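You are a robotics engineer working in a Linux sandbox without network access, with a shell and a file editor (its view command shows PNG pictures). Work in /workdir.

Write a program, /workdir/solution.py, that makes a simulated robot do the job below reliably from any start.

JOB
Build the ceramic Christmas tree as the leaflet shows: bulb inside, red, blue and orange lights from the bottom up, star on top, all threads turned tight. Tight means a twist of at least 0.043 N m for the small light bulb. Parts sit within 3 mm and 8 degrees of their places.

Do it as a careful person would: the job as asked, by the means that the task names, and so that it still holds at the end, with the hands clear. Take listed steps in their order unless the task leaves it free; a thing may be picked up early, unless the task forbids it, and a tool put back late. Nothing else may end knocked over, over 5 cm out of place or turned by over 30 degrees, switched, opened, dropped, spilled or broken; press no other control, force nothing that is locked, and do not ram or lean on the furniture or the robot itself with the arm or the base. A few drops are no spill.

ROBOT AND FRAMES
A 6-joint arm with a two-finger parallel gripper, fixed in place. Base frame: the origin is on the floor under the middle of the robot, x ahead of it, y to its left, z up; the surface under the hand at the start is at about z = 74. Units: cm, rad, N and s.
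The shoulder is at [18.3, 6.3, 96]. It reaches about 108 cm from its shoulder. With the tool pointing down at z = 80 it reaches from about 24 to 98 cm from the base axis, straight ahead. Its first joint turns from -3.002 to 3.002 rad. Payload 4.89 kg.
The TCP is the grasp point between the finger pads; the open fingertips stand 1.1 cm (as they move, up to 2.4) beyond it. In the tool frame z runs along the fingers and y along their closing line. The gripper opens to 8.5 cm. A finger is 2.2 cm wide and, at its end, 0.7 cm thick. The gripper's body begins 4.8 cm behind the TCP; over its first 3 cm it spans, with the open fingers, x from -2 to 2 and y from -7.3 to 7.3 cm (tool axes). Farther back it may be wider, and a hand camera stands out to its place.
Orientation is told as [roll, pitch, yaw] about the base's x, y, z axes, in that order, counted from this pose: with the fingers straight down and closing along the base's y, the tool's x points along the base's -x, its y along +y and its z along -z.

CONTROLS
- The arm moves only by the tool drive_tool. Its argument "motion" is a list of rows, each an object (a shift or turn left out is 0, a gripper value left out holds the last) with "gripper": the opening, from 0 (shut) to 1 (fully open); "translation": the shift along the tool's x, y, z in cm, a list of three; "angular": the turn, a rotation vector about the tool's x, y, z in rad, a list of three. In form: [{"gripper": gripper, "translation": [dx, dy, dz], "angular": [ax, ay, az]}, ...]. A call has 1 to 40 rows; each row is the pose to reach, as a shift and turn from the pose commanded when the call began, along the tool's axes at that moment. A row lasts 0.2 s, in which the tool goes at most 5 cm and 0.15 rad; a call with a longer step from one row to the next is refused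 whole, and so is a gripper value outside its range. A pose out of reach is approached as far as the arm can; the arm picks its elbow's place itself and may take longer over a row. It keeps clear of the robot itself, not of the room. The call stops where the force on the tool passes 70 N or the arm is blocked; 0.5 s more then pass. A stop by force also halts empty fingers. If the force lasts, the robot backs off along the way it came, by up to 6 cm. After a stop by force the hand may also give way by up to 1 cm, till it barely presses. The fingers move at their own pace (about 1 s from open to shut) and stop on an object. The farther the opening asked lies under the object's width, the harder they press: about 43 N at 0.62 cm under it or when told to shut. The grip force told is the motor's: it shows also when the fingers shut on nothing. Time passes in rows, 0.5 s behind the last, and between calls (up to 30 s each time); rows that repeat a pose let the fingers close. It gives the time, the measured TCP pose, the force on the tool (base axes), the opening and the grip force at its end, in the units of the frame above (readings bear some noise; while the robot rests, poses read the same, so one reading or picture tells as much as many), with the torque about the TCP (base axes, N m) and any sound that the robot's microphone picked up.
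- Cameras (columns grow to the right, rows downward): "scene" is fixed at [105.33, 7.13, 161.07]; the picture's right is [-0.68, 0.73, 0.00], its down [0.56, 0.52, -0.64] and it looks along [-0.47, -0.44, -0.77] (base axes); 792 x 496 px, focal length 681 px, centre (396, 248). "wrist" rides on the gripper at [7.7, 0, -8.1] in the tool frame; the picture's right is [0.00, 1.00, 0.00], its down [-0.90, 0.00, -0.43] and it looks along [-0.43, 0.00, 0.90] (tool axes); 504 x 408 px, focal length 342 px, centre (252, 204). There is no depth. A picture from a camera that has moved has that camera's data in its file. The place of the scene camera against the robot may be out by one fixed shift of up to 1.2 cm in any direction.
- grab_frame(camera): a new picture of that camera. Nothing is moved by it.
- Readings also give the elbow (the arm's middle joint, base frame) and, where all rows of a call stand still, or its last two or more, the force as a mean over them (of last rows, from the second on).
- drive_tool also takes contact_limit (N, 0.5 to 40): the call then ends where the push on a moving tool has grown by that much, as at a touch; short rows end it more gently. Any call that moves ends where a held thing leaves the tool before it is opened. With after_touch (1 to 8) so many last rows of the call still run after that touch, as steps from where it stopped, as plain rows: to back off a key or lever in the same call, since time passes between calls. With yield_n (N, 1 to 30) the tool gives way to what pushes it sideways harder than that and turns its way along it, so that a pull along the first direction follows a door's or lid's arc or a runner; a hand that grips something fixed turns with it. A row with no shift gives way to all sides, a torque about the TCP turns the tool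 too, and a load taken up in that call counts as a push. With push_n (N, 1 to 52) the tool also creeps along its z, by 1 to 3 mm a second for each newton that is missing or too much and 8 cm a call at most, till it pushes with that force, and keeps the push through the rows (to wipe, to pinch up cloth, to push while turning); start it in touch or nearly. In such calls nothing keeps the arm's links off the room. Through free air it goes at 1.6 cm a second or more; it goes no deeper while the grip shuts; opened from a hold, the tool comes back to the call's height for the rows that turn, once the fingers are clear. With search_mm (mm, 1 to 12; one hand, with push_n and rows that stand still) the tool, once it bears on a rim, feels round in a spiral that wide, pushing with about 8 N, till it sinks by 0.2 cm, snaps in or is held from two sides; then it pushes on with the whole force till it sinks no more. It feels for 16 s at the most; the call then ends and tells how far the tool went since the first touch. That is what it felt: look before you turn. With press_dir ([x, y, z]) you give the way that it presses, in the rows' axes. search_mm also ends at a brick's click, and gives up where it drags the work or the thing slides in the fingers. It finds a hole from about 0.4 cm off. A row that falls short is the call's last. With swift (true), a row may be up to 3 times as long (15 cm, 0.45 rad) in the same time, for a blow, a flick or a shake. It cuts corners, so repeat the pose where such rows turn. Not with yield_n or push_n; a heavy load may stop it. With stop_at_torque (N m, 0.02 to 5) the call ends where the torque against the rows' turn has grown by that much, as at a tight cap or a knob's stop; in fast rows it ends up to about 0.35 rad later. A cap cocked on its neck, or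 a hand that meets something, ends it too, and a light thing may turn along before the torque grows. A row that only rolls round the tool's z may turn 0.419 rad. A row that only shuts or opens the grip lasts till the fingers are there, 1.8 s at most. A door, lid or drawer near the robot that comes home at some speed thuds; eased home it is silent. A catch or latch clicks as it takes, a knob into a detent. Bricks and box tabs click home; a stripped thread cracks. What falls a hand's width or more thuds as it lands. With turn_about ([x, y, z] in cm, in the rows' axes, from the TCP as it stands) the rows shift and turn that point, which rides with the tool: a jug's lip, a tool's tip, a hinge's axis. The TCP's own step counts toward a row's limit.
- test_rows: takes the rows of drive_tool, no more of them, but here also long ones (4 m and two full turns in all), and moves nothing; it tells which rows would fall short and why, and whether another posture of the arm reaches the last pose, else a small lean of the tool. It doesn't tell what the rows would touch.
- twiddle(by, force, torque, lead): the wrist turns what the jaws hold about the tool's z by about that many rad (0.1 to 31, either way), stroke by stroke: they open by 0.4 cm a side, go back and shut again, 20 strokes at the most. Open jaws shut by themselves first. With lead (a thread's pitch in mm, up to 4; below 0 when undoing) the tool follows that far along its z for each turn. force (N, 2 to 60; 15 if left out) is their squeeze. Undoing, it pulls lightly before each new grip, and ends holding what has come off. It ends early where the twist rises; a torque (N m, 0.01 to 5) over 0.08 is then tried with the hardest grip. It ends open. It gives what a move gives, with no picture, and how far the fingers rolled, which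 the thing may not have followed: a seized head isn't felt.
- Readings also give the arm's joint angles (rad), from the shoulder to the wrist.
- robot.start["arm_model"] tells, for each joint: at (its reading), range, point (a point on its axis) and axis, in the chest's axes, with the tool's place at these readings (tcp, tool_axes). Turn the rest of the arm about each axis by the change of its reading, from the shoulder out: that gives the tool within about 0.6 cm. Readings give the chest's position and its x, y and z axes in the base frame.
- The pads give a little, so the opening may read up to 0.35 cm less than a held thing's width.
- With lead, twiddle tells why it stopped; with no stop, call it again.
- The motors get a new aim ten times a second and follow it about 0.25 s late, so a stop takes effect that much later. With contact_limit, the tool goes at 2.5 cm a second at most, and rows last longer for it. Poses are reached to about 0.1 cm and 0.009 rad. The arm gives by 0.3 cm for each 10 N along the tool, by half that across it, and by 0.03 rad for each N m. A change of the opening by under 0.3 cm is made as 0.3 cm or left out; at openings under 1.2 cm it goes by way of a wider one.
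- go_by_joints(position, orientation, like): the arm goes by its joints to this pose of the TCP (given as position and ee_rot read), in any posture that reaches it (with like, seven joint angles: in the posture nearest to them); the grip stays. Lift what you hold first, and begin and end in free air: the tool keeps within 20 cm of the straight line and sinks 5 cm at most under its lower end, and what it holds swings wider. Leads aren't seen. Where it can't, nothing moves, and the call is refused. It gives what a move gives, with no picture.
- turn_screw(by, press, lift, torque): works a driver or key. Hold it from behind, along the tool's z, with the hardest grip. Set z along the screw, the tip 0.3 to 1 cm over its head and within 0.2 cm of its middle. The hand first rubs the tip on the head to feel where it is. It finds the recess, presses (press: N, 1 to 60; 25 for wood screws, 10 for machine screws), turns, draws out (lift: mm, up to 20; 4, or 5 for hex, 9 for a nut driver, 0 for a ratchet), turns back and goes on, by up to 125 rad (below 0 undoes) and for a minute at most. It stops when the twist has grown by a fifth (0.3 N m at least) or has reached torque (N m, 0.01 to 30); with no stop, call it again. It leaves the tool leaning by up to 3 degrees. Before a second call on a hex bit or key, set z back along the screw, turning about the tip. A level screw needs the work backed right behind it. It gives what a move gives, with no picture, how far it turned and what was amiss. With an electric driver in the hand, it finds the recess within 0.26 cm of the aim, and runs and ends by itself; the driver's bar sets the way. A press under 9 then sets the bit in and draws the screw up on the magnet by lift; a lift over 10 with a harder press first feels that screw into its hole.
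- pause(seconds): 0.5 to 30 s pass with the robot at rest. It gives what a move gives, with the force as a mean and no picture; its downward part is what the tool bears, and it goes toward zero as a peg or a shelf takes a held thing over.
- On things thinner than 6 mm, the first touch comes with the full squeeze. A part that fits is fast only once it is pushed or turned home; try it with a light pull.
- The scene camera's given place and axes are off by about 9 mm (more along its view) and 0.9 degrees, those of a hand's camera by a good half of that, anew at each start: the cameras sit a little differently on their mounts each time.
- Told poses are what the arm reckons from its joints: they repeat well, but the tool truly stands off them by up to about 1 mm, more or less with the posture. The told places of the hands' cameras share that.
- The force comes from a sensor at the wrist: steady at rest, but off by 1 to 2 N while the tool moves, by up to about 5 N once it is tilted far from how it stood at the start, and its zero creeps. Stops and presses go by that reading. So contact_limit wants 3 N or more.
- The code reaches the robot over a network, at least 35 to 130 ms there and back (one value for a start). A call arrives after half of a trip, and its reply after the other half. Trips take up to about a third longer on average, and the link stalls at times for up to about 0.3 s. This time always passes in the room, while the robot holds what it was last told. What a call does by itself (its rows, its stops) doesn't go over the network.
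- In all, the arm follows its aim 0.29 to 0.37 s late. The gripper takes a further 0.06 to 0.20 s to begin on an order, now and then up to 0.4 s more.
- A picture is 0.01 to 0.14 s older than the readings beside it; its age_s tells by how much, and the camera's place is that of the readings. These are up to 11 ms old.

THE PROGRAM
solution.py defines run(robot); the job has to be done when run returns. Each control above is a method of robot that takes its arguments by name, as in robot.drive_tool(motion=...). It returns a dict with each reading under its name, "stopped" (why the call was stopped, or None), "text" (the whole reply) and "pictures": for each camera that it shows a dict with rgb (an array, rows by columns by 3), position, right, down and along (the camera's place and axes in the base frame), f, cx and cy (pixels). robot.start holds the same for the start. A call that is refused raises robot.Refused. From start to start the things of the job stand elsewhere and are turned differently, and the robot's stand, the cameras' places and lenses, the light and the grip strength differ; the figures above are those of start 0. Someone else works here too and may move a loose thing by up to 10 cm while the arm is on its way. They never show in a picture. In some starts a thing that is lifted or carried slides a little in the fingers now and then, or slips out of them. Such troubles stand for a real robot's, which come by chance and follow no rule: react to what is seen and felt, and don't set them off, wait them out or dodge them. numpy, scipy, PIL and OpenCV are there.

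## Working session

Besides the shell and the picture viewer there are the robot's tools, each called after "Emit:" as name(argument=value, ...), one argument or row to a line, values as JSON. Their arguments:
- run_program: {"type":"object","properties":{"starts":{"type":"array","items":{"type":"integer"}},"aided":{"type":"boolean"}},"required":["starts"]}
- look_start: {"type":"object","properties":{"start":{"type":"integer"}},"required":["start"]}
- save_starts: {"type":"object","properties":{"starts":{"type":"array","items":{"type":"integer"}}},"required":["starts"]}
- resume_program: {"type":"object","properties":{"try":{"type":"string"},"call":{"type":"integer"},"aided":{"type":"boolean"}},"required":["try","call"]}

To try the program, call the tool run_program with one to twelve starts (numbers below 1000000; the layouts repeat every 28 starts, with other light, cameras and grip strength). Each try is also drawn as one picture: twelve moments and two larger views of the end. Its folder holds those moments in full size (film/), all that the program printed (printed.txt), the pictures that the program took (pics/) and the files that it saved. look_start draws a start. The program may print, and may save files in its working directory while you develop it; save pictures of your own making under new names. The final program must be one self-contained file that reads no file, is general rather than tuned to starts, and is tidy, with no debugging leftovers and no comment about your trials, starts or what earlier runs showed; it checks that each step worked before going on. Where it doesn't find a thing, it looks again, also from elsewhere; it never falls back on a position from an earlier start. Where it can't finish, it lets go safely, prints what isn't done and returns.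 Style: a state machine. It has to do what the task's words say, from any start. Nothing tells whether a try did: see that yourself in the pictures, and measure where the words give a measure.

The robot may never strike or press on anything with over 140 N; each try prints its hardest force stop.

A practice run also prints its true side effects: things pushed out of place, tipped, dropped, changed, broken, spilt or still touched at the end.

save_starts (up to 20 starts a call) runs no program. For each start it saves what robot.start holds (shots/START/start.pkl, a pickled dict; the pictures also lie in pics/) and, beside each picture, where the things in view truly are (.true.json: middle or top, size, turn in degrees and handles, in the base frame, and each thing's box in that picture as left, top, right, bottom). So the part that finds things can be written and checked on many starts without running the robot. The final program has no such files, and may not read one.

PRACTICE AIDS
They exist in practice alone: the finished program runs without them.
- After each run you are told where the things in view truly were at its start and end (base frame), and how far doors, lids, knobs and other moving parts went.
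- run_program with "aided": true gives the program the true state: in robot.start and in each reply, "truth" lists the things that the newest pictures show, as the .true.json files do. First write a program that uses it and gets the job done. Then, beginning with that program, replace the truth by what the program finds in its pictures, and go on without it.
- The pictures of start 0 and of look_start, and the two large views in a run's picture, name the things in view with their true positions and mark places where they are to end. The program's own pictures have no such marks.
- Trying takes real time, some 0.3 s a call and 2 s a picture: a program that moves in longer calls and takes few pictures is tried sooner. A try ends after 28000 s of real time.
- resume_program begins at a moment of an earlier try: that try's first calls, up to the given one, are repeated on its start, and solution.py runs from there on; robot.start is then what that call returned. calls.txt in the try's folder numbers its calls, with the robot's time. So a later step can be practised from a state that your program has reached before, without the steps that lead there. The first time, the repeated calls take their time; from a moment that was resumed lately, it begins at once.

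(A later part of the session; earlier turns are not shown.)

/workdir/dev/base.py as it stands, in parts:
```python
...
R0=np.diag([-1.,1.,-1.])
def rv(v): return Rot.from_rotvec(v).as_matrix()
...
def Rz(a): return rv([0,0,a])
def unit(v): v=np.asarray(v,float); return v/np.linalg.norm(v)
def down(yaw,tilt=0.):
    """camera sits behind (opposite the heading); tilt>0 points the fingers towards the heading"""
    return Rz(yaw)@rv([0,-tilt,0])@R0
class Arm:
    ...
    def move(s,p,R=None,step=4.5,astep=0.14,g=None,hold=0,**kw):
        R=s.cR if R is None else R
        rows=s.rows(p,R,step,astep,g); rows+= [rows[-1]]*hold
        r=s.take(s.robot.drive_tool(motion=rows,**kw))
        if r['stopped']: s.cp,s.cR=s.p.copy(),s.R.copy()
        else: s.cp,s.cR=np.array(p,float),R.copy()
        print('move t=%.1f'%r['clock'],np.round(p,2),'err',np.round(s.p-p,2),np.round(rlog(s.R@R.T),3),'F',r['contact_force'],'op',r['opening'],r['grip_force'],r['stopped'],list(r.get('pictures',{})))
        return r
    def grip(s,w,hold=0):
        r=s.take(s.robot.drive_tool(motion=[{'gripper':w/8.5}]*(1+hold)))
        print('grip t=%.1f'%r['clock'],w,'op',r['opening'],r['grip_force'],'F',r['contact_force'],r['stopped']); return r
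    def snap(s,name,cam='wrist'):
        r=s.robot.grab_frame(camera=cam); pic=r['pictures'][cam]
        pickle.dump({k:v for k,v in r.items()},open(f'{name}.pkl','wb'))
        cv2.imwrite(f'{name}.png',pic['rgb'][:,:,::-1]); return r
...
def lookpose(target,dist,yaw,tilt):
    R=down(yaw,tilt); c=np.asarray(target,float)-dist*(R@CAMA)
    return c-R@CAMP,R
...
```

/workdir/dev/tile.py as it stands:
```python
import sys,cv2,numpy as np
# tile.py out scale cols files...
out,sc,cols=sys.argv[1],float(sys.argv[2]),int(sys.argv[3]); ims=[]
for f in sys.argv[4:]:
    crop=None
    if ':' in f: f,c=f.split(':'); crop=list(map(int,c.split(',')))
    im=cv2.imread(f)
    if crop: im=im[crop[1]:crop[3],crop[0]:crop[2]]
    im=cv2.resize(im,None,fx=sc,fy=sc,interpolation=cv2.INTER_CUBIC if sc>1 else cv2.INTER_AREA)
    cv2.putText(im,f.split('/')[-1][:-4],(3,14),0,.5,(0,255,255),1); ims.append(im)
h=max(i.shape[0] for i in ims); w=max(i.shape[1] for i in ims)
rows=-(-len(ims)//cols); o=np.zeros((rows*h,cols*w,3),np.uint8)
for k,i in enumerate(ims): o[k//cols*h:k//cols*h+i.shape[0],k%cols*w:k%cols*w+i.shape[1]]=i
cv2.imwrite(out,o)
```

View /workdir/tmp/a.png

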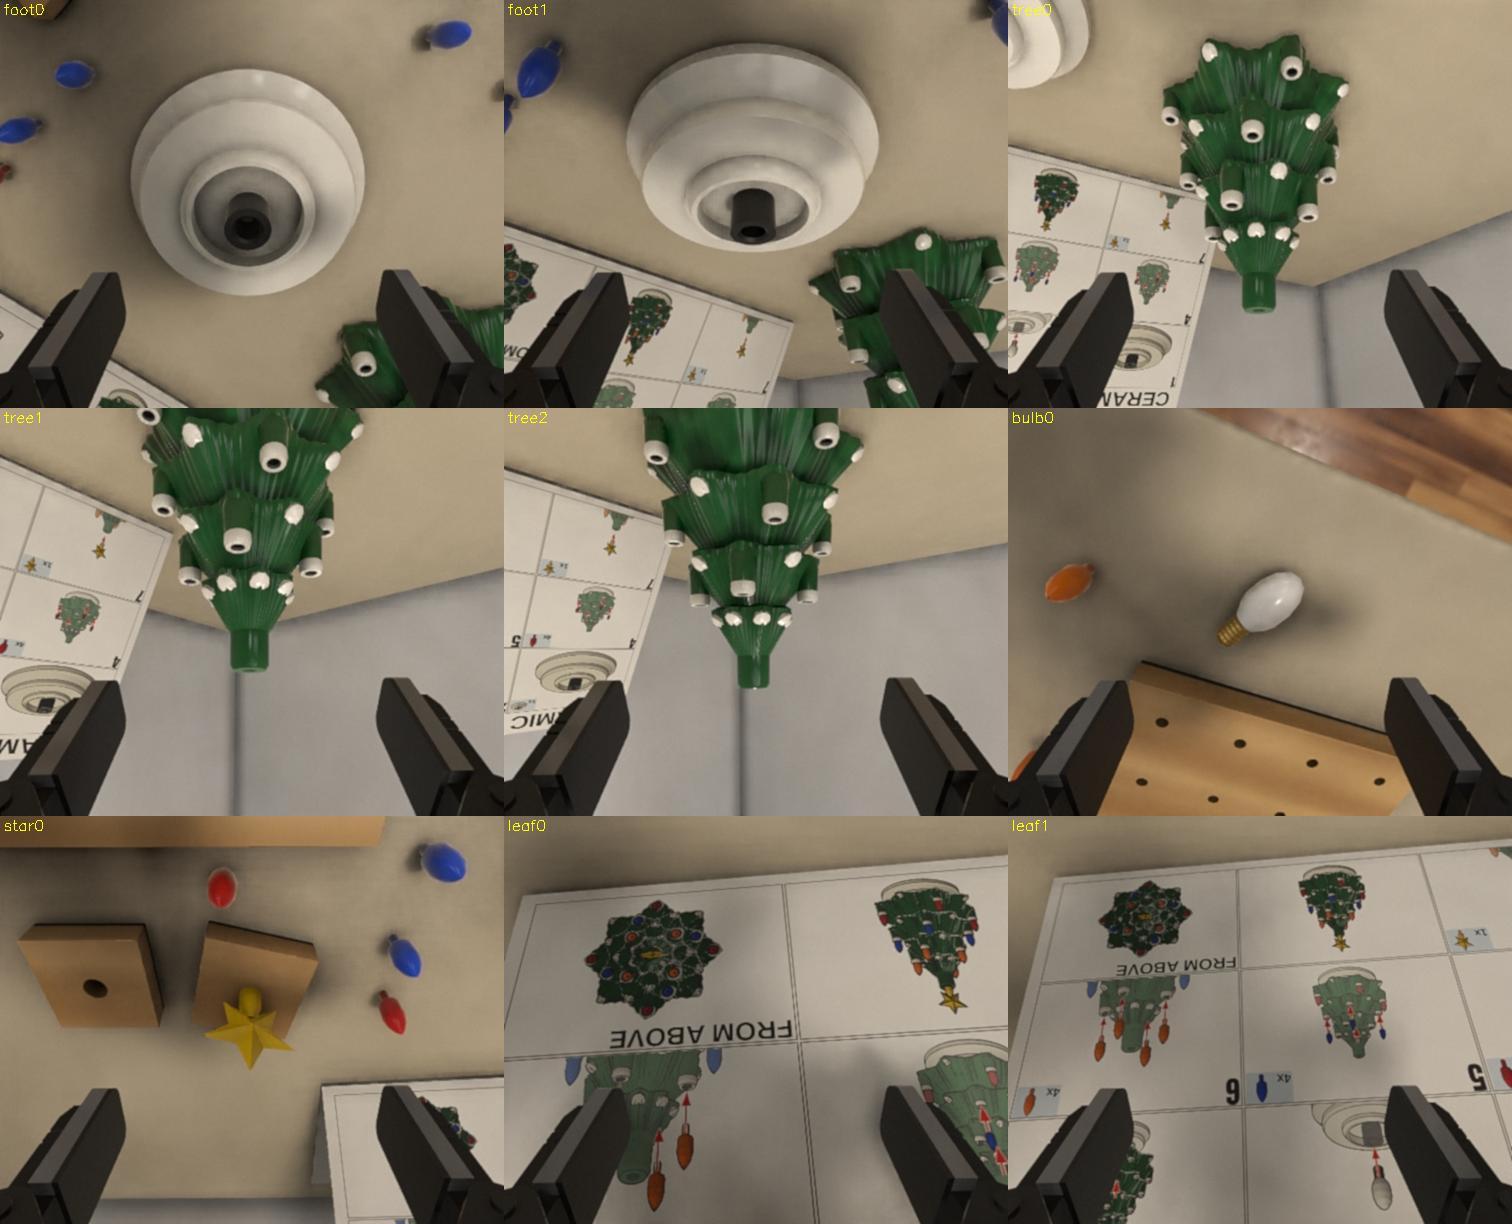

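```bash
cd /workdir; D=runs/004_start5; python3 dev/tile.py tmp/a.png 4 2 $D/leaf0.png:70,70,230,220 $D/bulb0.png:180,130,340,280 $D/star0.png:170,130,330,280 $D/foot0.png:170,140,330,290
```

```text
(no output)
```

View /workdir/tmp/a.png

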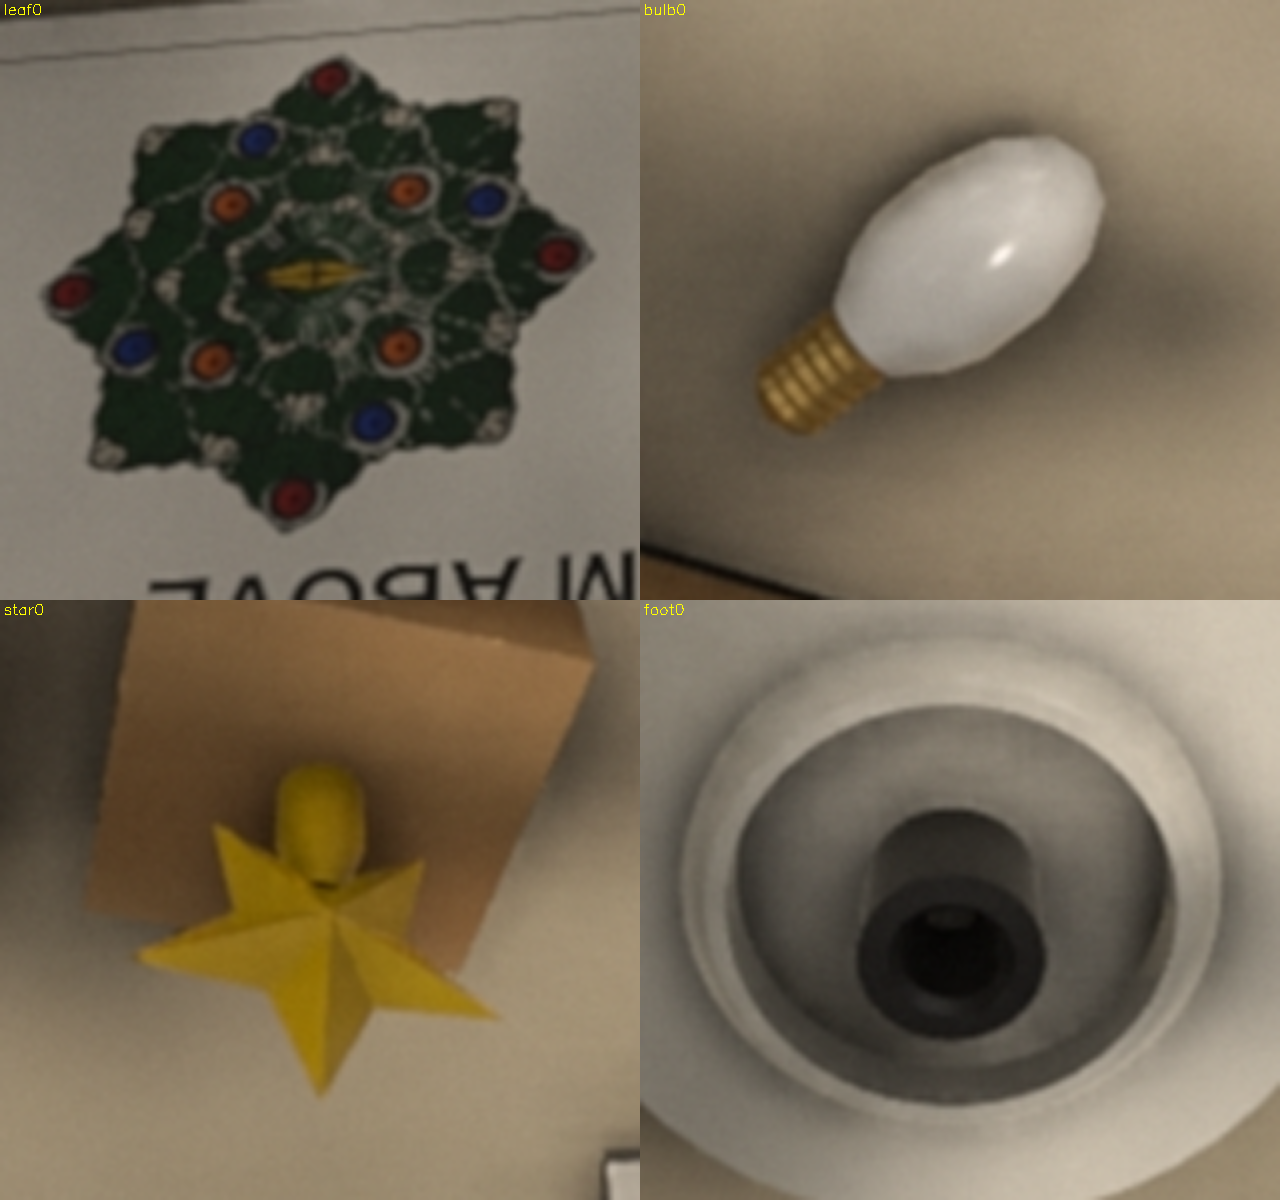

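```bash
cd /workdir
cat >> dev/base.py <<'E'
def ray(pic,u,v):
    return np.asarray(pic['along'])+np.asarray(pic['right'])*(u-pic['cx'])/pic['f']+np.asarray(pic['down'])*(v-pic['cy'])/pic['f']
def onplane(pic,u,v,z):
    d=ray(pic,u,v); c=np.asarray(pic['position']); return c+d*(z-c[2])/d[2]
def one(r,name): return [t for t in r['truth'] if t['name']==name][0]
E
sed -i 's/pickle.dump({k:v for k,v in r.items()}/pickle.dump({**s.r,**r}/' dev/base.py
cat dev/base.py > solution.py; cat >> solution.py <<'E'
import builtins
def run(robot):
    a=Arm(robot); st=robot.start
    foot=np.array(one(st,'ceramic tree foot')['centre']); tree=np.array(one(st,'ceramic tree')['centre'])
    bulb=np.array(one(st,'small light bulb')['centre']); star=np.array(one(st,'tree star')['centre'])
    board=onplane(st['pictures']['scene'],488,355,76)
    h=np.arctan2(board[1],board[0]-6); k=0
    for yaw,tilt,d in [(0,0,30),(0,0.4,24),(0,-0.43,22),(0.8,0,22),(1.6,-0.2,24),(1.6,0.2,28),(-0.8,0.2,24),(-1.6,0,22),(-1.6,-0.43,28),(-2.3,-0.4,22)]:
        a.move(*lookpose(board,d,h+yaw,tilt),hold=2); a.snap('b%d'%k); k+=1
    a.move(a.p+[0,0,8]); a.move([60,-30,95],down(0))
    for w in (8.5,4,2.5,1.3,0):
        a.grip(w); a.snap('g%d'%int(w*10))
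    # hand seen by the scene camera
    sc=st['pictures']['scene']; c=np.array(sc['position'])+50*np.array(sc['along'])+[0,0,-4]; hy=np.arctan2(sc['along'][1],sc['along'][0])
    a.grip(2.5)
    for k,y in enumerate((hy-np.pi/2,hy-np.pi)):
        a.move(c,down(y)); a.snap('h%d'%k,'scene')
    a.grip(8.5); a.snap('h2','scene')
    a.move([60,-30,100],down(-0.5))
    for k,(yaw,tilt,d) in enumerate([(0,0,19),(0.0,0.5,19),(-1.2,0.3,19)]):
        a.move(*lookpose(bulb,d,-0.6+yaw,tilt),hold=2); a.snap('u%d'%k)
    a.move(a.p+[0,0,10])
    for k,(yaw,tilt,d) in enumerate([(0,0.3,20),(0.5,0.6,22),(-1.0,0.0,20)]):
        a.move(*lookpose(star+[0,0,1],d,-0.3+yaw,tilt),hold=2); a.snap('s%d'%k)
    a.move(a.p+[0,0,10])
    for k,(yaw,tilt,d) in enumerate([(0,-0.2,21),(0,0.3,21),(0,0.7,24),(-0.9,0.0,21)]):
        a.move(*lookpose(foot+[0,0,2],d,yaw,tilt),hold=2); a.snap('f%d'%k)
    a.move([65,0,108],down(0))
    for k,(yaw,tilt,d) in enumerate([(-1.6,-0.2,32),(-1.6,0.3,32),(-0.5,0.3,32),(0.3,0.6,32),(0.3,0.0,32),(0.3,-0.44,32),(1.4,0.3,32),(2.0,-0.1,32)]):
        a.move(*lookpose(tree+[0,0,3],d,yaw,tilt),hold=2); a.snap('t%d'%k)
E
sed -i "s/^        print('move t=/        if r['stopped'] or np.linalg.norm(s.p-p)>0.15 or getattr(s,'v',0): print('move t=/" solution.py dev/base.py
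```

```text
(no output)
```

Emit:
run_program(
  starts=[12],
  aided=true,
)

```text
start 12: the program ran to its end; ended at 106 s after 79 calls; force stops 0; side effects: none; picture: runs/005_start12/film.png
truly, at the start (base frame, cm): ceramic tree foot middle [82.7, -6.3, 76.8], turned -62.0 degrees; ceramic tree middle [66.2, 20.7, 83.9], turned 11.0 degrees; red peg light middle [92.5, -24.2, 75.9], turned -175.0 degrees; red peg light middle [88.9, -23.1, 75.9], turned -98.0 degrees; red peg light middle [54.8, -23.8, 75.9], turned 176.0 degrees; red peg light middle [74.5, 5.9, 75.9], turned -31.0 degrees; blue peg light middle [57.8, -15.5, 75.9], turned 49.0 degrees; blue peg light middle [88.7, -32.4, 75.9], turned 118.0 degrees; blue peg light middle [69.7, -4.4, 75.9], turned 125.0 degrees; blue peg light middle [61.8, 4.9, 75.9], turned 96.0 degrees; orange peg light middle [51.9, -35.8, 75.9], turned 75.0 degrees; orange peg light middle [66.8, -8.2, 75.9], turned 117.0 degrees; orange peg light middle [52.5, -27.2, 75.9], turned -128.0 degrees; orange peg light middle [60.7, -4.6, 75.9], turned -164.0 degrees; tree star middle [82.1, -21.4, 78.1], turned -87.0 degrees; small light bulb middle [75.5, -46.8, 75.1], turned -118.0 degrees
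truly, at the end (base frame, cm): ceramic tree foot middle [82.7, -6.3, 76.8], turned -62.0 degrees; ceramic tree middle [66.2, 20.7, 83.9], turned 11.0 degrees; red peg light middle [92.5, -24.2, 75.9], turned -175.0 degrees; red peg light middle [88.9, -23.1, 75.9], turned -98.0 degrees; red peg light middle [54.8, -23.8, 75.9], turned 176.0 degrees; red peg light middle [74.5, 5.9, 75.9], turned -31.0 degrees; blue peg light middle [57.8, -15.5, 75.9], turned 49.0 degrees; blue peg light middle [88.7, -32.4, 75.9], turned 118.0 degrees; blue peg light middle [69.7, -4.4, 75.9], turned 125.0 degrees; blue peg light middle [61.8, 4.9, 75.9], turned 96.0 degrees; orange peg light middle [51.9, -35.8, 75.9], turned 75.0 degrees; orange peg light middle [66.8, -8.2, 75.9], turned 117.0 degrees; orange peg light middle [52.5, -27.2, 75.9], turned -128.0 degrees; orange peg light middle [60.7, -4.6, 75.9], turned -164.0 degrees; tree star middle [82.1, -21.4, 78.1], turned -87.0 degrees; small light bulb middle [75.5, -46.8, 75.1], turned -118.0 degrees
grip t=33.4 8.5 op 8.53 0.1 F [0.5, -0.1, -0.2] None
grip t=35.1 4 op 3.96 0.1 F [0.3, -0.2, 0.2] None
grip t=36.6 2.5 op 2.48 0.0 F [0.2, -0.2, 0.1] None
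grip t=38.1 1.3 op 1.28 0.0 F [0.5, -0.2, 0.3] None
grip t=39.5 0 op 0.0 31.1 F [0.5, -0.1, 0.1] None
grip t=41.0 2.5 op 2.48 0.1 F [0.4, -0.2, 0.3] None
grip t=48.0 8.5 op 8.53 0.2 F [0.0, 0.1, 0.2] None
```

```bash
cd /workdir; D=runs/005_start12; python3 dev/tile.py tmp/a.png 0.7 4 $D/{b0,b2,b4,b8,g40,g25,g13,g0,t0,t3,t4,t5}.png; python3 dev/tile.py tmp/b.png 1 3 $D/h0.png:200,0,600,330 $D/h1.png:200,0,600,330 $D/h2.png:200,0,600,330
```

```text
(no output)
```

View /workdir/tmp/a.png

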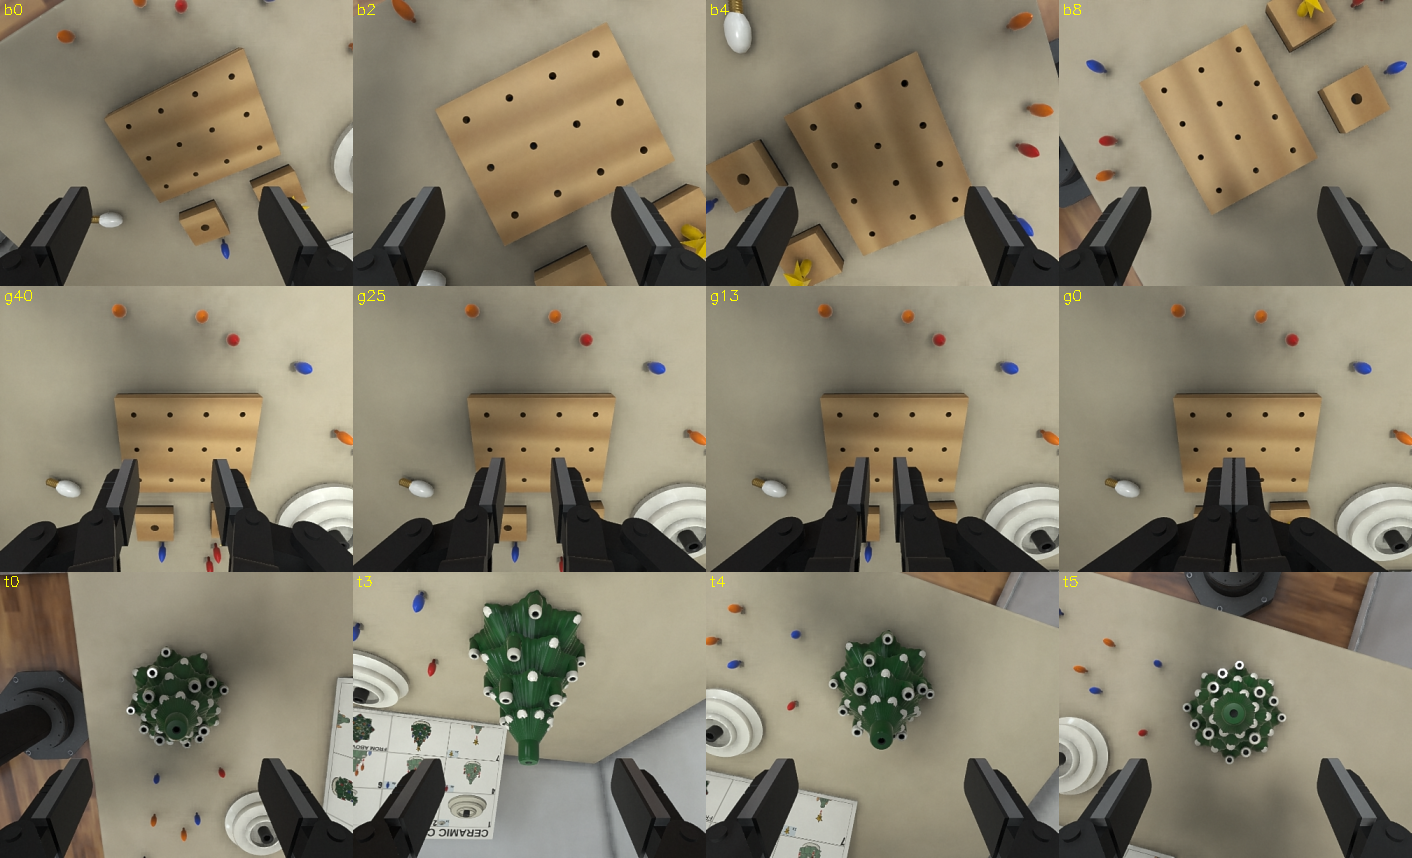

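View /workdir/tmp/b.png

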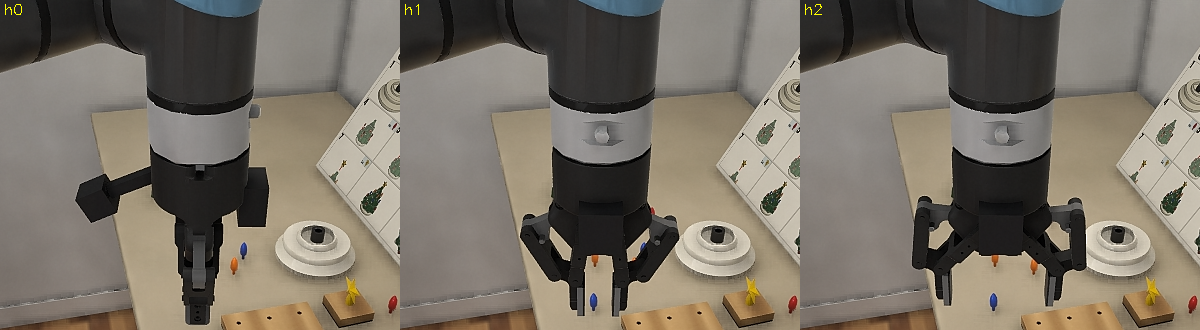

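```bash
cd /workdir; cat > dev/m1.py <<'E'
import sys; sys.path.insert(0,'dev')
from base import *
from scipy.optimize import least_squares
D='runs/005_start12/'
def load(n): return pickle.load(open(D+n+'.pkl','rb'))
def toolpose(r): return np.array(r['position']),Rot.from_euler('xyz',r['ee_rot']).as_matrix()@R0
# hand in its own planes
ims=[]
for n,ax in (('h0',0),('h1',1),('h2',1)):
    r=load(n); p,R=toolpose(r); pic=r['pictures']['scene']
    a,b=np.meshgrid(np.arange(-12,12,.04),np.arange(-22,4,.04))
    P=p+a[...,None]*R[:,ax]+b[...,None]*R[:,2]-pic['position']
    z=P@pic['along']; u=P@pic['right']/z*pic['f']+pic['cx']-.5; v=P@pic['down']/z*pic['f']+pic['cy']-.5
    im=cv2.remap(pic['rgb'][:,:,::-1],u.astype('f4'),v.astype('f4'),cv2.INTER_CUBIC); im=(255*(im/255)**.6).astype('u1')
    for x in range(0,600,50): im[::4,x]=(0,0,255)
    for y in range(0,650,50): im[y,::4]=(0,0,255)
    im[550,:]=(0,255,0); im[:,300]=(0,255,0)
    ims.append(im)
cv2.imwrite('tmp/a.png',np.hstack(ims))
for n in ['b0','b1','b2','b5','t3','g0']:
    r=load(n); p,R=toolpose(r); pic=r['pictures']['wrist']
    C=np.array([pic['right'],pic['down'],pic['along']]).T
    print(R.T@(pic['position']-p),np.round((R.T@C).T.ravel(),4))
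def dots(rgb):
    g=rgb.astype(float).mean(2); bg=cv2.medianBlur(g.astype('u1'),31).astype(float)
    m=(g<0.55*bg).astype('u1'); n,l,st,c=cv2.connectedComponentsWithStats(m); out=[]
    for i in range(1,n):
        x,y,w,h,a=st[i]
        if 12<a<200 and a>0.6*w*h and x>3 and y>3 and x+w<500 and y+h<404:
            s=np.s_[y-3:y+h+3,x-3:x+w+3]; wt=np.clip((0.85-g[s]/bg[s])/0.4,0,1); yy,xx=np.mgrid[s]
            out.append([(wt*xx).sum()/wt.sum()+.5,(wt*yy).sum()/wt.sum()+.5,wt.sum()])
    return np.array(out)
pics=[load('b%d'%k)['pictures']['wrist'] for k in range(10)]
det=[dots(p['rgb']) for p in pics]
X=np.array([onplane(pics[2],u,v,75.8) for u,v,_ in det[2]]); print(len(X))
obs=[]
for k,(p,d) in enumerate(zip(pics,det)):
    for u,v,a in d:
        e=np.linalg.norm(X-onplane(p,u,v,75.8),axis=1)
        if e.min()<1.9: obs.append((k,e.argmin(),u,v,a))
obs=np.array(obs); K=obs[:,0].astype(int); J=obs[:,1].astype(int)
Cs=np.array([[p['right'],p['down'],p['along']] for p in pics]); Ps=np.array([p['position'] for p in pics])
def res(x,full):
    Q=np.einsum('nij,nj->ni',Cs[K],x[10:].reshape(-1,3)[J]-Ps[K]); Q=(Q-x[:3])@rv(x[3:6])
    q=Q[:,:2]/Q[:,2:]; q=q*(1+x[7]*(q**2).sum(1,keepdims=True))
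    return np.r_[(q*(342.5+x[6])+[252,204]+x[8:10]-obs[:,2:4]).ravel(),x[6:10]*(1e-3 if full else 1e4)]
for full in (1,0):
    s=least_squares(res,np.r_[np.zeros(10),X.ravel()],args=(full,),loss='soft_l1',f_scale=.5)
    print(np.round(s.x[:10],4),'rms',np.sqrt(np.mean(s.fun**2)),len(obs))
    print([tuple(np.round(s.fun[:-4].reshape(-1,2)[K==k].mean(0),2).tolist()) for k in range(10)])
H=s.x[10:].reshape(-1,3); print(np.round(H,2))
print('diam',[round(float(2*np.sqrt(a/np.pi)*((H[int(j)]-Ps[2])@Cs[2][2])/342.5),2) for k,j,u,v,a in obs if k==2])
np.save('tmp/cal12.npy',s.x[:6])
E
python3 dev/m1.py
```

```text
[ 7.66711679 -0.1031553  -8.13939673] [ 0.000e+00  1.000e+00  3.000e-04 -9.027e-01  1.000e-04 -4.302e-01
 -4.303e-01 -2.000e-04  9.027e-01]
[ 7.73376586 -0.08683776 -8.15545369] [ 1.500e-03  1.000e+00  3.000e-04 -9.031e-01  1.500e-03 -4.294e-01
 -4.293e-01  3.000e-04  9.032e-01]
[ 7.70739946 -0.04764541 -8.11503688] [-5.000e-04  1.000e+00  5.000e-04 -9.027e-01 -3.000e-04 -4.304e-01
 -4.305e-01 -8.000e-04  9.026e-01]
[ 7.73562875  0.03437064 -8.14850088] [ 4.000e-04  1.000e+00  4.000e-04 -9.033e-01  6.000e-04 -4.290e-01
 -4.289e-01 -2.000e-04  9.033e-01]
[ 7.7193751  -0.02813447 -8.14646896] [ 2.000e-04  1.000e+00 -7.000e-04 -9.031e-01 -1.000e-04 -4.295e-01
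 -4.295e-01  8.000e-04  9.031e-01]
[ 7.73262291 -0.0617181  -8.15902775] [ 1.100e-03  1.000e+00  4.000e-04 -9.026e-01  1.100e-03 -4.304e-01
 -4.304e-01  1.000e-04  9.026e-01]
12
[ 0.0813 -0.0015 -0.3277 -0.005  -0.0019  0.0018 -1.0673  0.0167  0.1337
 -0.1501] rms 0.14166213334219713 120
[(0.18, -0.18), (-0.06, -0.0), (-0.1, 0.05), (-0.01, 0.3), (0.22, -0.11), (-0.14, 0.1), (-0.16, -0.05), (0.0, -0.1), (-0.09, 0.07), (0.17, -0.06)]
[ 0.08   -0.0053 -0.2135 -0.0056 -0.0022  0.0019 -0.      0.      0.
  0.    ] rms 0.14398420881326715 120
[(0.18, -0.2), (-0.06, -0.02), (-0.1, 0.06), (0.0, 0.32), (0.21, -0.1), (-0.15, 0.11), (-0.16, -0.05), (0.02, -0.08), (-0.1, 0.05), (0.17, -0.06)]
[[ 63.44 -21.89  75.96]
 [ 63.45 -26.36  75.96]
 [ 63.45 -30.84  75.97]
 [ 68.42 -21.88  75.95]
 [ 63.46 -35.32  75.97]
 [ 68.43 -26.36  75.96]
 [ 68.43 -30.84  75.96]
 [ 73.39 -21.87  75.95]
 [ 68.43 -35.32  75.96]
 [ 73.4  -26.35  75.95]
 [ 73.41 -30.83  75.95]
 [ 73.41 -35.31  75.97]]
diam [0.7, 0.7, 0.71, 0.7, 0.69, 0.71, 0.7, 0.7, 0.7, 0.7, 0.7, 0.69]
```

View /workdir/tmp/a.png

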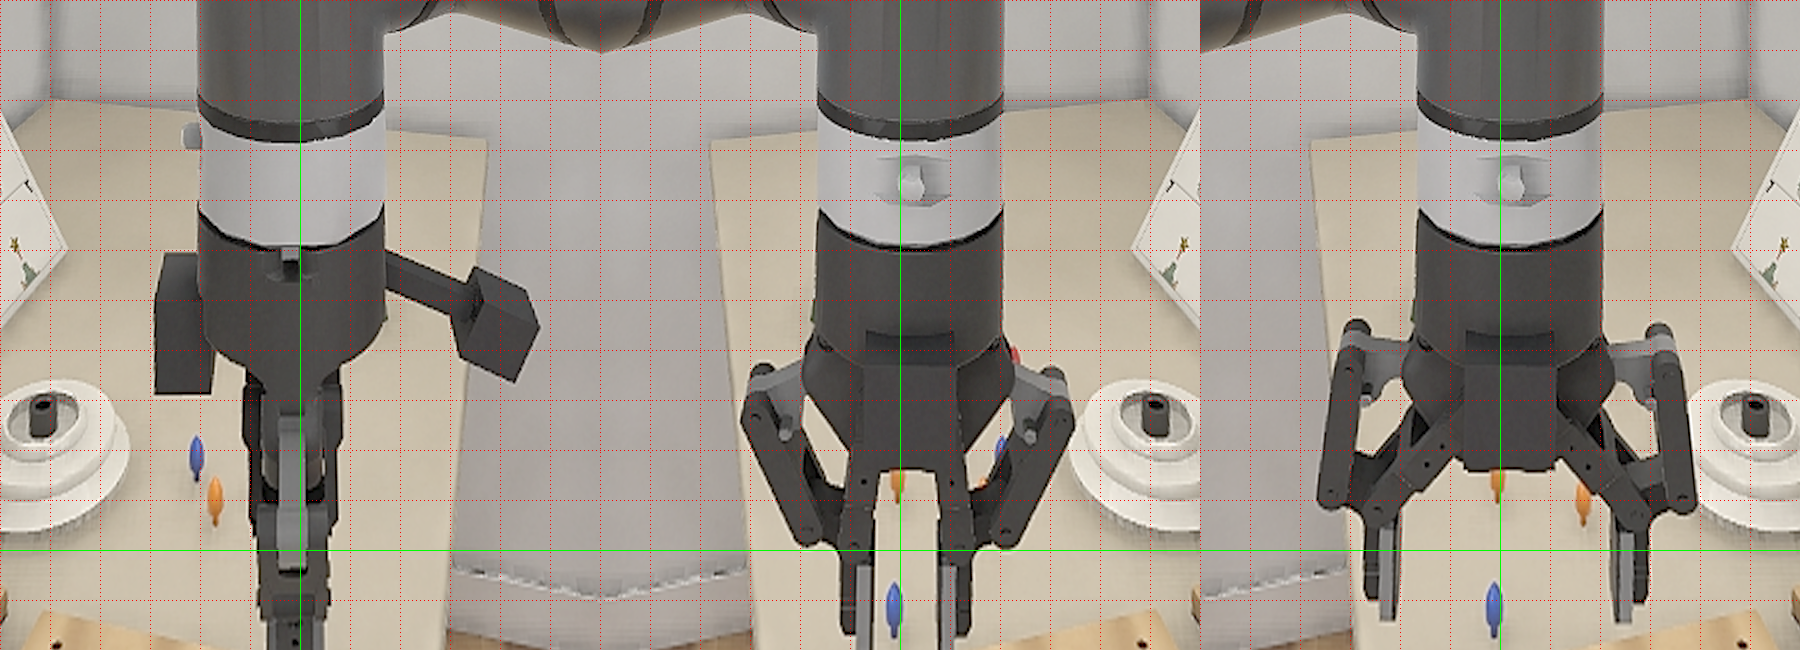

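```bash
cd /workdir
cat > dev/m2.py <<'E'
import sys; sys.path.insert(0,'dev')
from base import *
from scipy.optimize import least_squares
D='runs/005_start12/'; cal=np.load('tmp/cal12.npy')
def load(n):
    p=dict(pickle.load(open(D+n+'.pkl','rb'))['pictures']['wrist'])
    C=np.array([p['right'],p['down'],p['along']]).T; p['position']=p['position']+C@cal[:3]; C=C@rv(cal[3:6])
    p['right'],p['down'],p['along']=C.T; return p
def proj(p,X):
    P=np.asarray(X)-p['position']; z=P@p['along']
    return np.stack([P@p['right']/z*p['f']+p['cx'],P@p['down']/z*p['f']+p['cy']],-1)
def holes(rgb):
    g=rgb.min(2).astype('f4'); cl=cv2.morphologyEx(g,cv2.MORPH_CLOSE,cv2.getStructuringElement(cv2.MORPH_ELLIPSE,(15,15)))
    m=((g<0.55*cl)&(cl>70)).astype('u1'); n,l,st,c=cv2.connectedComponentsWithStats(m,connectivity=4); out=[]
    for i in range(1,n):
        x,y,w,h,a=st[i]
        if 6<a<200 and a>0.55*w*h:
            ring=cv2.dilate((l==i).astype('u1'),np.ones((5,5)))-cv2.dilate((l==i).astype('u1'),np.ones((3,3)))
            if np.percentile(g[ring>0],10)>60: out.append([*(c[i]+.5),a])
    return np.array(out)
if __name__=='__main__':
  pics=[load('t%d'%k) for k in range(8)]; det=[holes(p['rgb']) for p in pics]
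  for u,v,a in det[5]:
    best=None
    for z in np.arange(76,92,.05):
        X=onplane(pics[5],u,v,z); e=[np.linalg.norm(d[:,:2]-proj(p,X),axis=1) for p,d in zip(pics,det)]
        s=sum(min(x.min(),3)**2 for x in e)
        if best is None or s<best[0]: best=(s,X,e)
    ob=[(p,d[e.argmin()]) for p,d,e in zip(pics,det,best[2]) if e.min()<2.5]
    s=least_squares(lambda X:np.concatenate([proj(p,X)-d[:2] for p,d in ob]),best[1]); X=s.x-[66.2,20.7,74]
    print(np.round(X,2),'r %.2f ang %.1f'%(np.hypot(*X[:2]),np.degrees(np.arctan2(X[1],X[0]))-11),len(ob),'%.2f'%np.std(s.fun),'d %.2f'%(2*np.sqrt(a/np.pi)*((s.x-pics[5]['position'])@pics[5]['along'])/342.5))
E
python3 dev/m2.py
cat > dev/m3.py <<'E'
import sys; sys.path.insert(0,'dev')
from m2 import *
def rect(p,o,ex,ey,xr,yr,s,grid=1):
    a,b=np.meshgrid(np.arange(*xr,s),np.arange(yr[1],yr[0],-s)); uv=proj(p,np.asarray(o)+a[...,None]*ex+b[...,None]*ey)-.5
    im=cv2.remap(p['rgb'][:,:,::-1],uv[...,0].astype('f4'),uv[...,1].astype('f4'),cv2.INTER_CUBIC); im=(255*(im/255)**.8).astype('u1')
    for x in np.arange(np.ceil(xr[0]),xr[1],grid): im[::5,int(round((x-xr[0])/s))]=(0,0,255)
    for y in np.arange(np.ceil(yr[0]+.01),yr[1],grid):
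        im[int(round((yr[1]-y)/s)),::5]=(0,0,255); cv2.putText(im,'%g'%y,(0,int(round((yr[1]-y)/s))),0,.4,(255,0,0))
    return im
def side(p,o,xr,yr,s,grid=1):
    d=np.asarray(o)-p['position']; ex=unit([d[1],-d[0],0]); return rect(p,o,ex,np.array([0,0,1.]),xr,yr,s,grid)
if __name__=='__main__':
  ex,ey=np.array([1.,0,0]),np.array([0,1.,0])
  ims=[side(load('t3'),[66.2,20.7,74],(-10,10),(-1,21),.04),side(load('s1'),[82.1,-21.4,74],(-4,4),(0,8.8),.016),rect(load('f0'),[82.7,-6.3,79.7],ex,ey,(-4.4,4.4),(-4.4,4.4),.016)]
  a=np.radians(-118+90)
  im2=[side(load('f2'),[82.7,-6.3,74],(-8,8),(-4,8),.03),rect(load('u0'),[75.5,-46.8,75.1],Rz(a)@ex,Rz(a)@ey,(-3,3),(-3,3),.015),side(load('s1'),[88.9,-23.1,74],(-2,2),(-.5,4.5),.0125),side(load('s1'),[92.5,-24.2,74],(-2,2),(-.5,4.5),.0125)]
  A=np.hstack([i[:550] for i in ims]); B=np.hstack([i[:400] for i in im2]); w=max(A.shape[1],B.shape[1])
  cv2.imwrite('tmp/a.png',np.vstack([np.pad(x,((0,0),(0,w-x.shape[1]),(0,0))) for x in (A,B)]))
E
python3 dev/m3.py
```

```text
[ -7.9  -33.85   3.43] r 34.76 ang -114.1 2 0.24 d 0.86
[ -5.5  -25.25   1.98] r 25.84 ang -113.3 4 0.16 d 1.63
[ -4.44 -15.82   2.06] r 16.43 ang -116.7 5 0.20 d 1.32
[-8.16 -1.68  3.6 ] r 8.33 ang -179.3 8 0.16 d 0.77
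[  0.59 -28.9    1.88] r 28.91 ang -99.8 4 0.17 d 1.67
[-5.29 -3.58  8.66] r 6.38 ang -156.9 7 0.13 d 0.82
[-2.5  -3.76 13.24] r 4.52 ang -134.6 7 0.09 d 0.85
[  3.44 -25.14   2.02] r 25.37 ang -93.2 5 0.08 d 1.56
[-3.66  2.33 13.23] r 4.34 ang 136.5 8 0.11 d 0.86
[-3.48  5.11  8.65] r 6.18 ang 113.2 6 0.11 d 0.83
[ 1.51 -8.25  3.61] r 8.39 ang -90.6 6 0.19 d 0.83
[-1.59  7.99  3.6 ] r 8.15 ang 90.3 6 0.08 d 0.85
[ 3.41 -5.39  8.63] r 6.38 ang -68.6 6 0.24 d 0.87
[  8.22 -14.82   1.98] r 16.94 ang -72.0 7 0.33 d 1.36
[ 3.59 -2.59 13.23] r 4.43 ang -46.8 6 0.18 d 0.87
[ 2.42  3.49 13.24] r 4.25 ang 44.2 6 0.11 d 0.87
[5.22 3.31 8.61] r 6.18 ang 21.4 4 0.17 d 0.86
[ 14.17 -19.91   1.02] r 24.44 ang -65.6 2 0.50 d 0.70
[8.08 1.41 3.57] r 8.21 ang -1.1 5 0.16 d 0.87
[20.42 -4.25 14.7 ] r 20.86 ang -22.7 1 0.00 d 0.29
```

View /workdir/tmp/a.png

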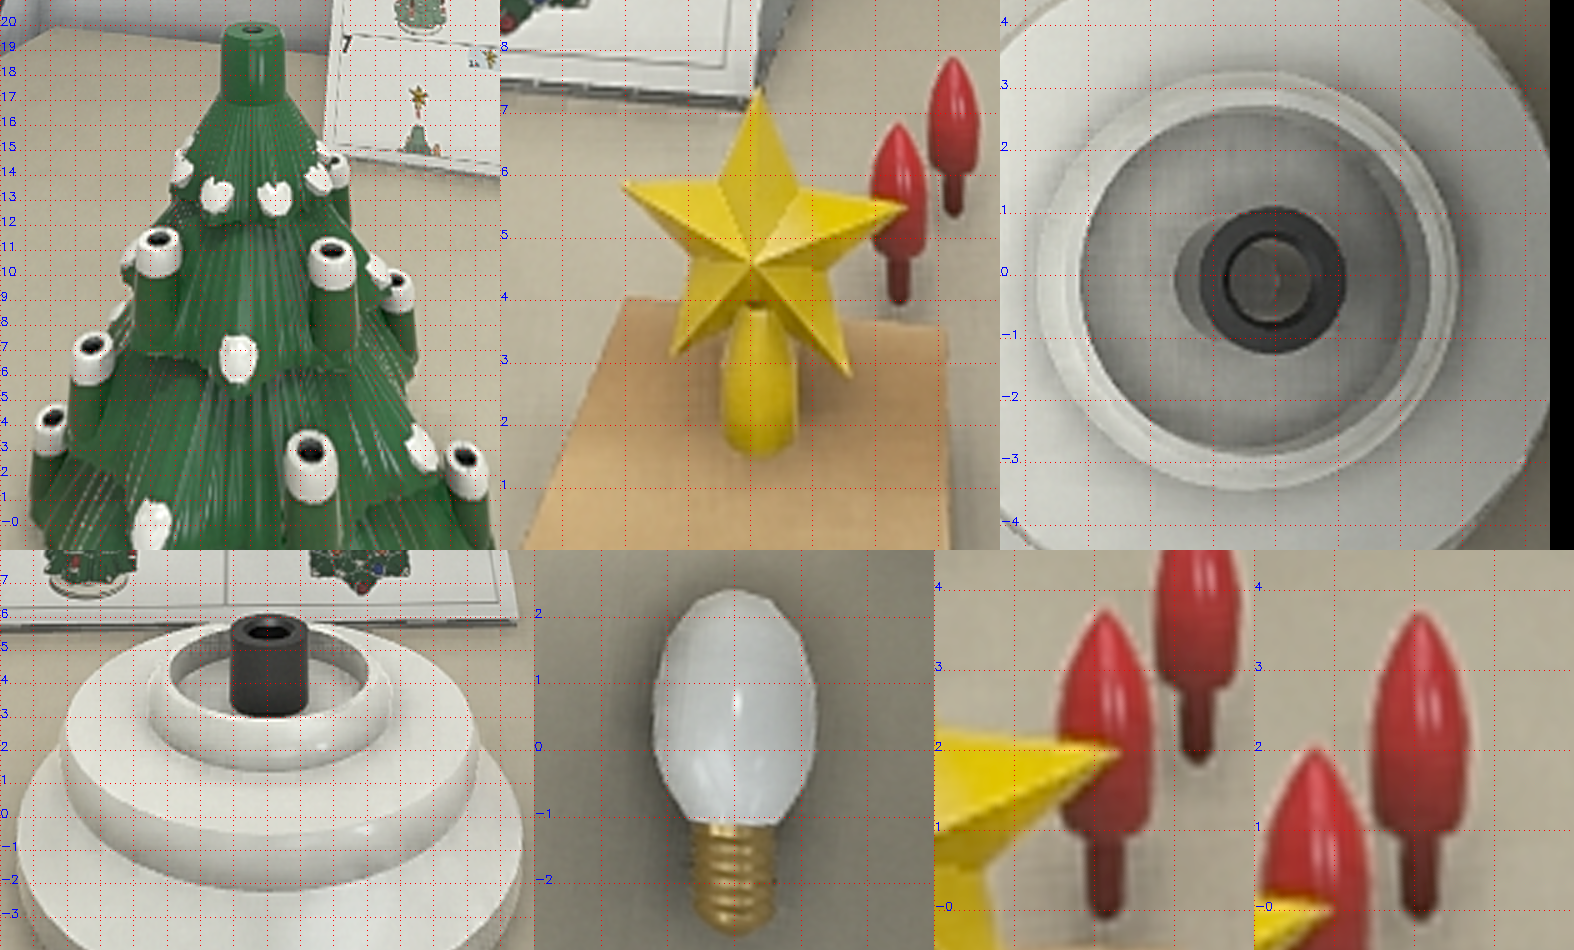

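```bash
cd /workdir
cat >> dev/base.py <<'E'
def tr(a,name,label=''):
    r=a.robot.grab_frame(camera='scene')
    for t in r['truth']:
        if t['name']==name: print('  TRUE',label,t['name'],t['centre'],'yaw',t['yaw'],'tilt',t['tilt'],t['foot_top_z'],{k:v for k,v in t.items() if k not in('name','centre','yaw','tilt','foot_top_z','size','box')})
    return r
def brief(r,label=''):
    t=[l for l in r['text'].split('\n') if not l.startswith(('chest','elbow','joint'))]; print(label,' | '.join(t))
E
cat dev/base.py > solution.py; cat >> solution.py <<'E'
def run(robot):
    a=Arm(robot); st=robot.start
    foot=np.array(one(st,'ceramic tree foot')['centre']); bulb=np.array(one(st,'small light bulb')['centre'])
    S=np.r_[foot[:2],79.7]
    a.move(S+[0,0,10],down(0),g=0.5); brief(a.r); brief(robot.pause(seconds=1)); brief(robot.pause(seconds=1))
    a.move(S+[0,0,1.1],step=2); a.grip(0); brief(robot.pause(seconds=1),'gripped')
    a.move(S+[0,0,2.1],step=.5); brief(robot.pause(seconds=1),'lifted'); tr(a,'ceramic tree foot')
    S=S+[-1,7,0]
    a.move(S+[0,0,2.1],step=1.5); brief(a.move(S+[0,0,0.8],step=.3,contact_limit=6),'down'); a.grip(4.5); a.move(S+[0,0,10])
    S[:2]=one(tr(a,'ceramic tree foot'),'ceramic tree foot')['centre'][:2]
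    ax=Rz(np.radians(62))@[1,0,0]; G=bulb+0.55*ax
    R=down(np.radians(62),-np.pi/4); c=np.array([-0.45,0,1.65]); p=G-R@c
    a.move(p+[0,0,12],R,g=0.45); a.move(p+[0,0,2]); a.snap('p0'); brief(a.move(p,step=.5,contact_limit=6),'at bulb'); a.snap('p1')
    brief(a.grip(1.9)); a.move(p+[0,0,12],step=2); a.snap('p2'); tr(a,'small light bulb')
    R=down(0,np.pi/4); G=S+[0,0,3.3+1]; p=G-R@c
    a.move(p+[0,0,6],R,step=3); a.move(p,step=1.5,hold=2); a.snap('p3'); tr(a,'small light bulb')
    brief(a.move(p-[0,0,3],step=.2,contact_limit=4),'insert'); a.snap('p4'); tr(a,'small light bulb')
    a.grip(3.6); a.snap('p5'); tr(a,'small light bulb','released')
    a.move(a.cp-3*R[:,2]+[0,0,4]); b=one(tr(a,'small light bulb'),'small light bulb')['centre']
    a.move(np.r_[S[:2],b[2]+7],down(0),g=0.42); a.snap('p6'); a.move(np.r_[S[:2],b[2]+0.55+1.4],step=1.5,hold=1); a.snap('p7')
E
```

```text
(no output)
```

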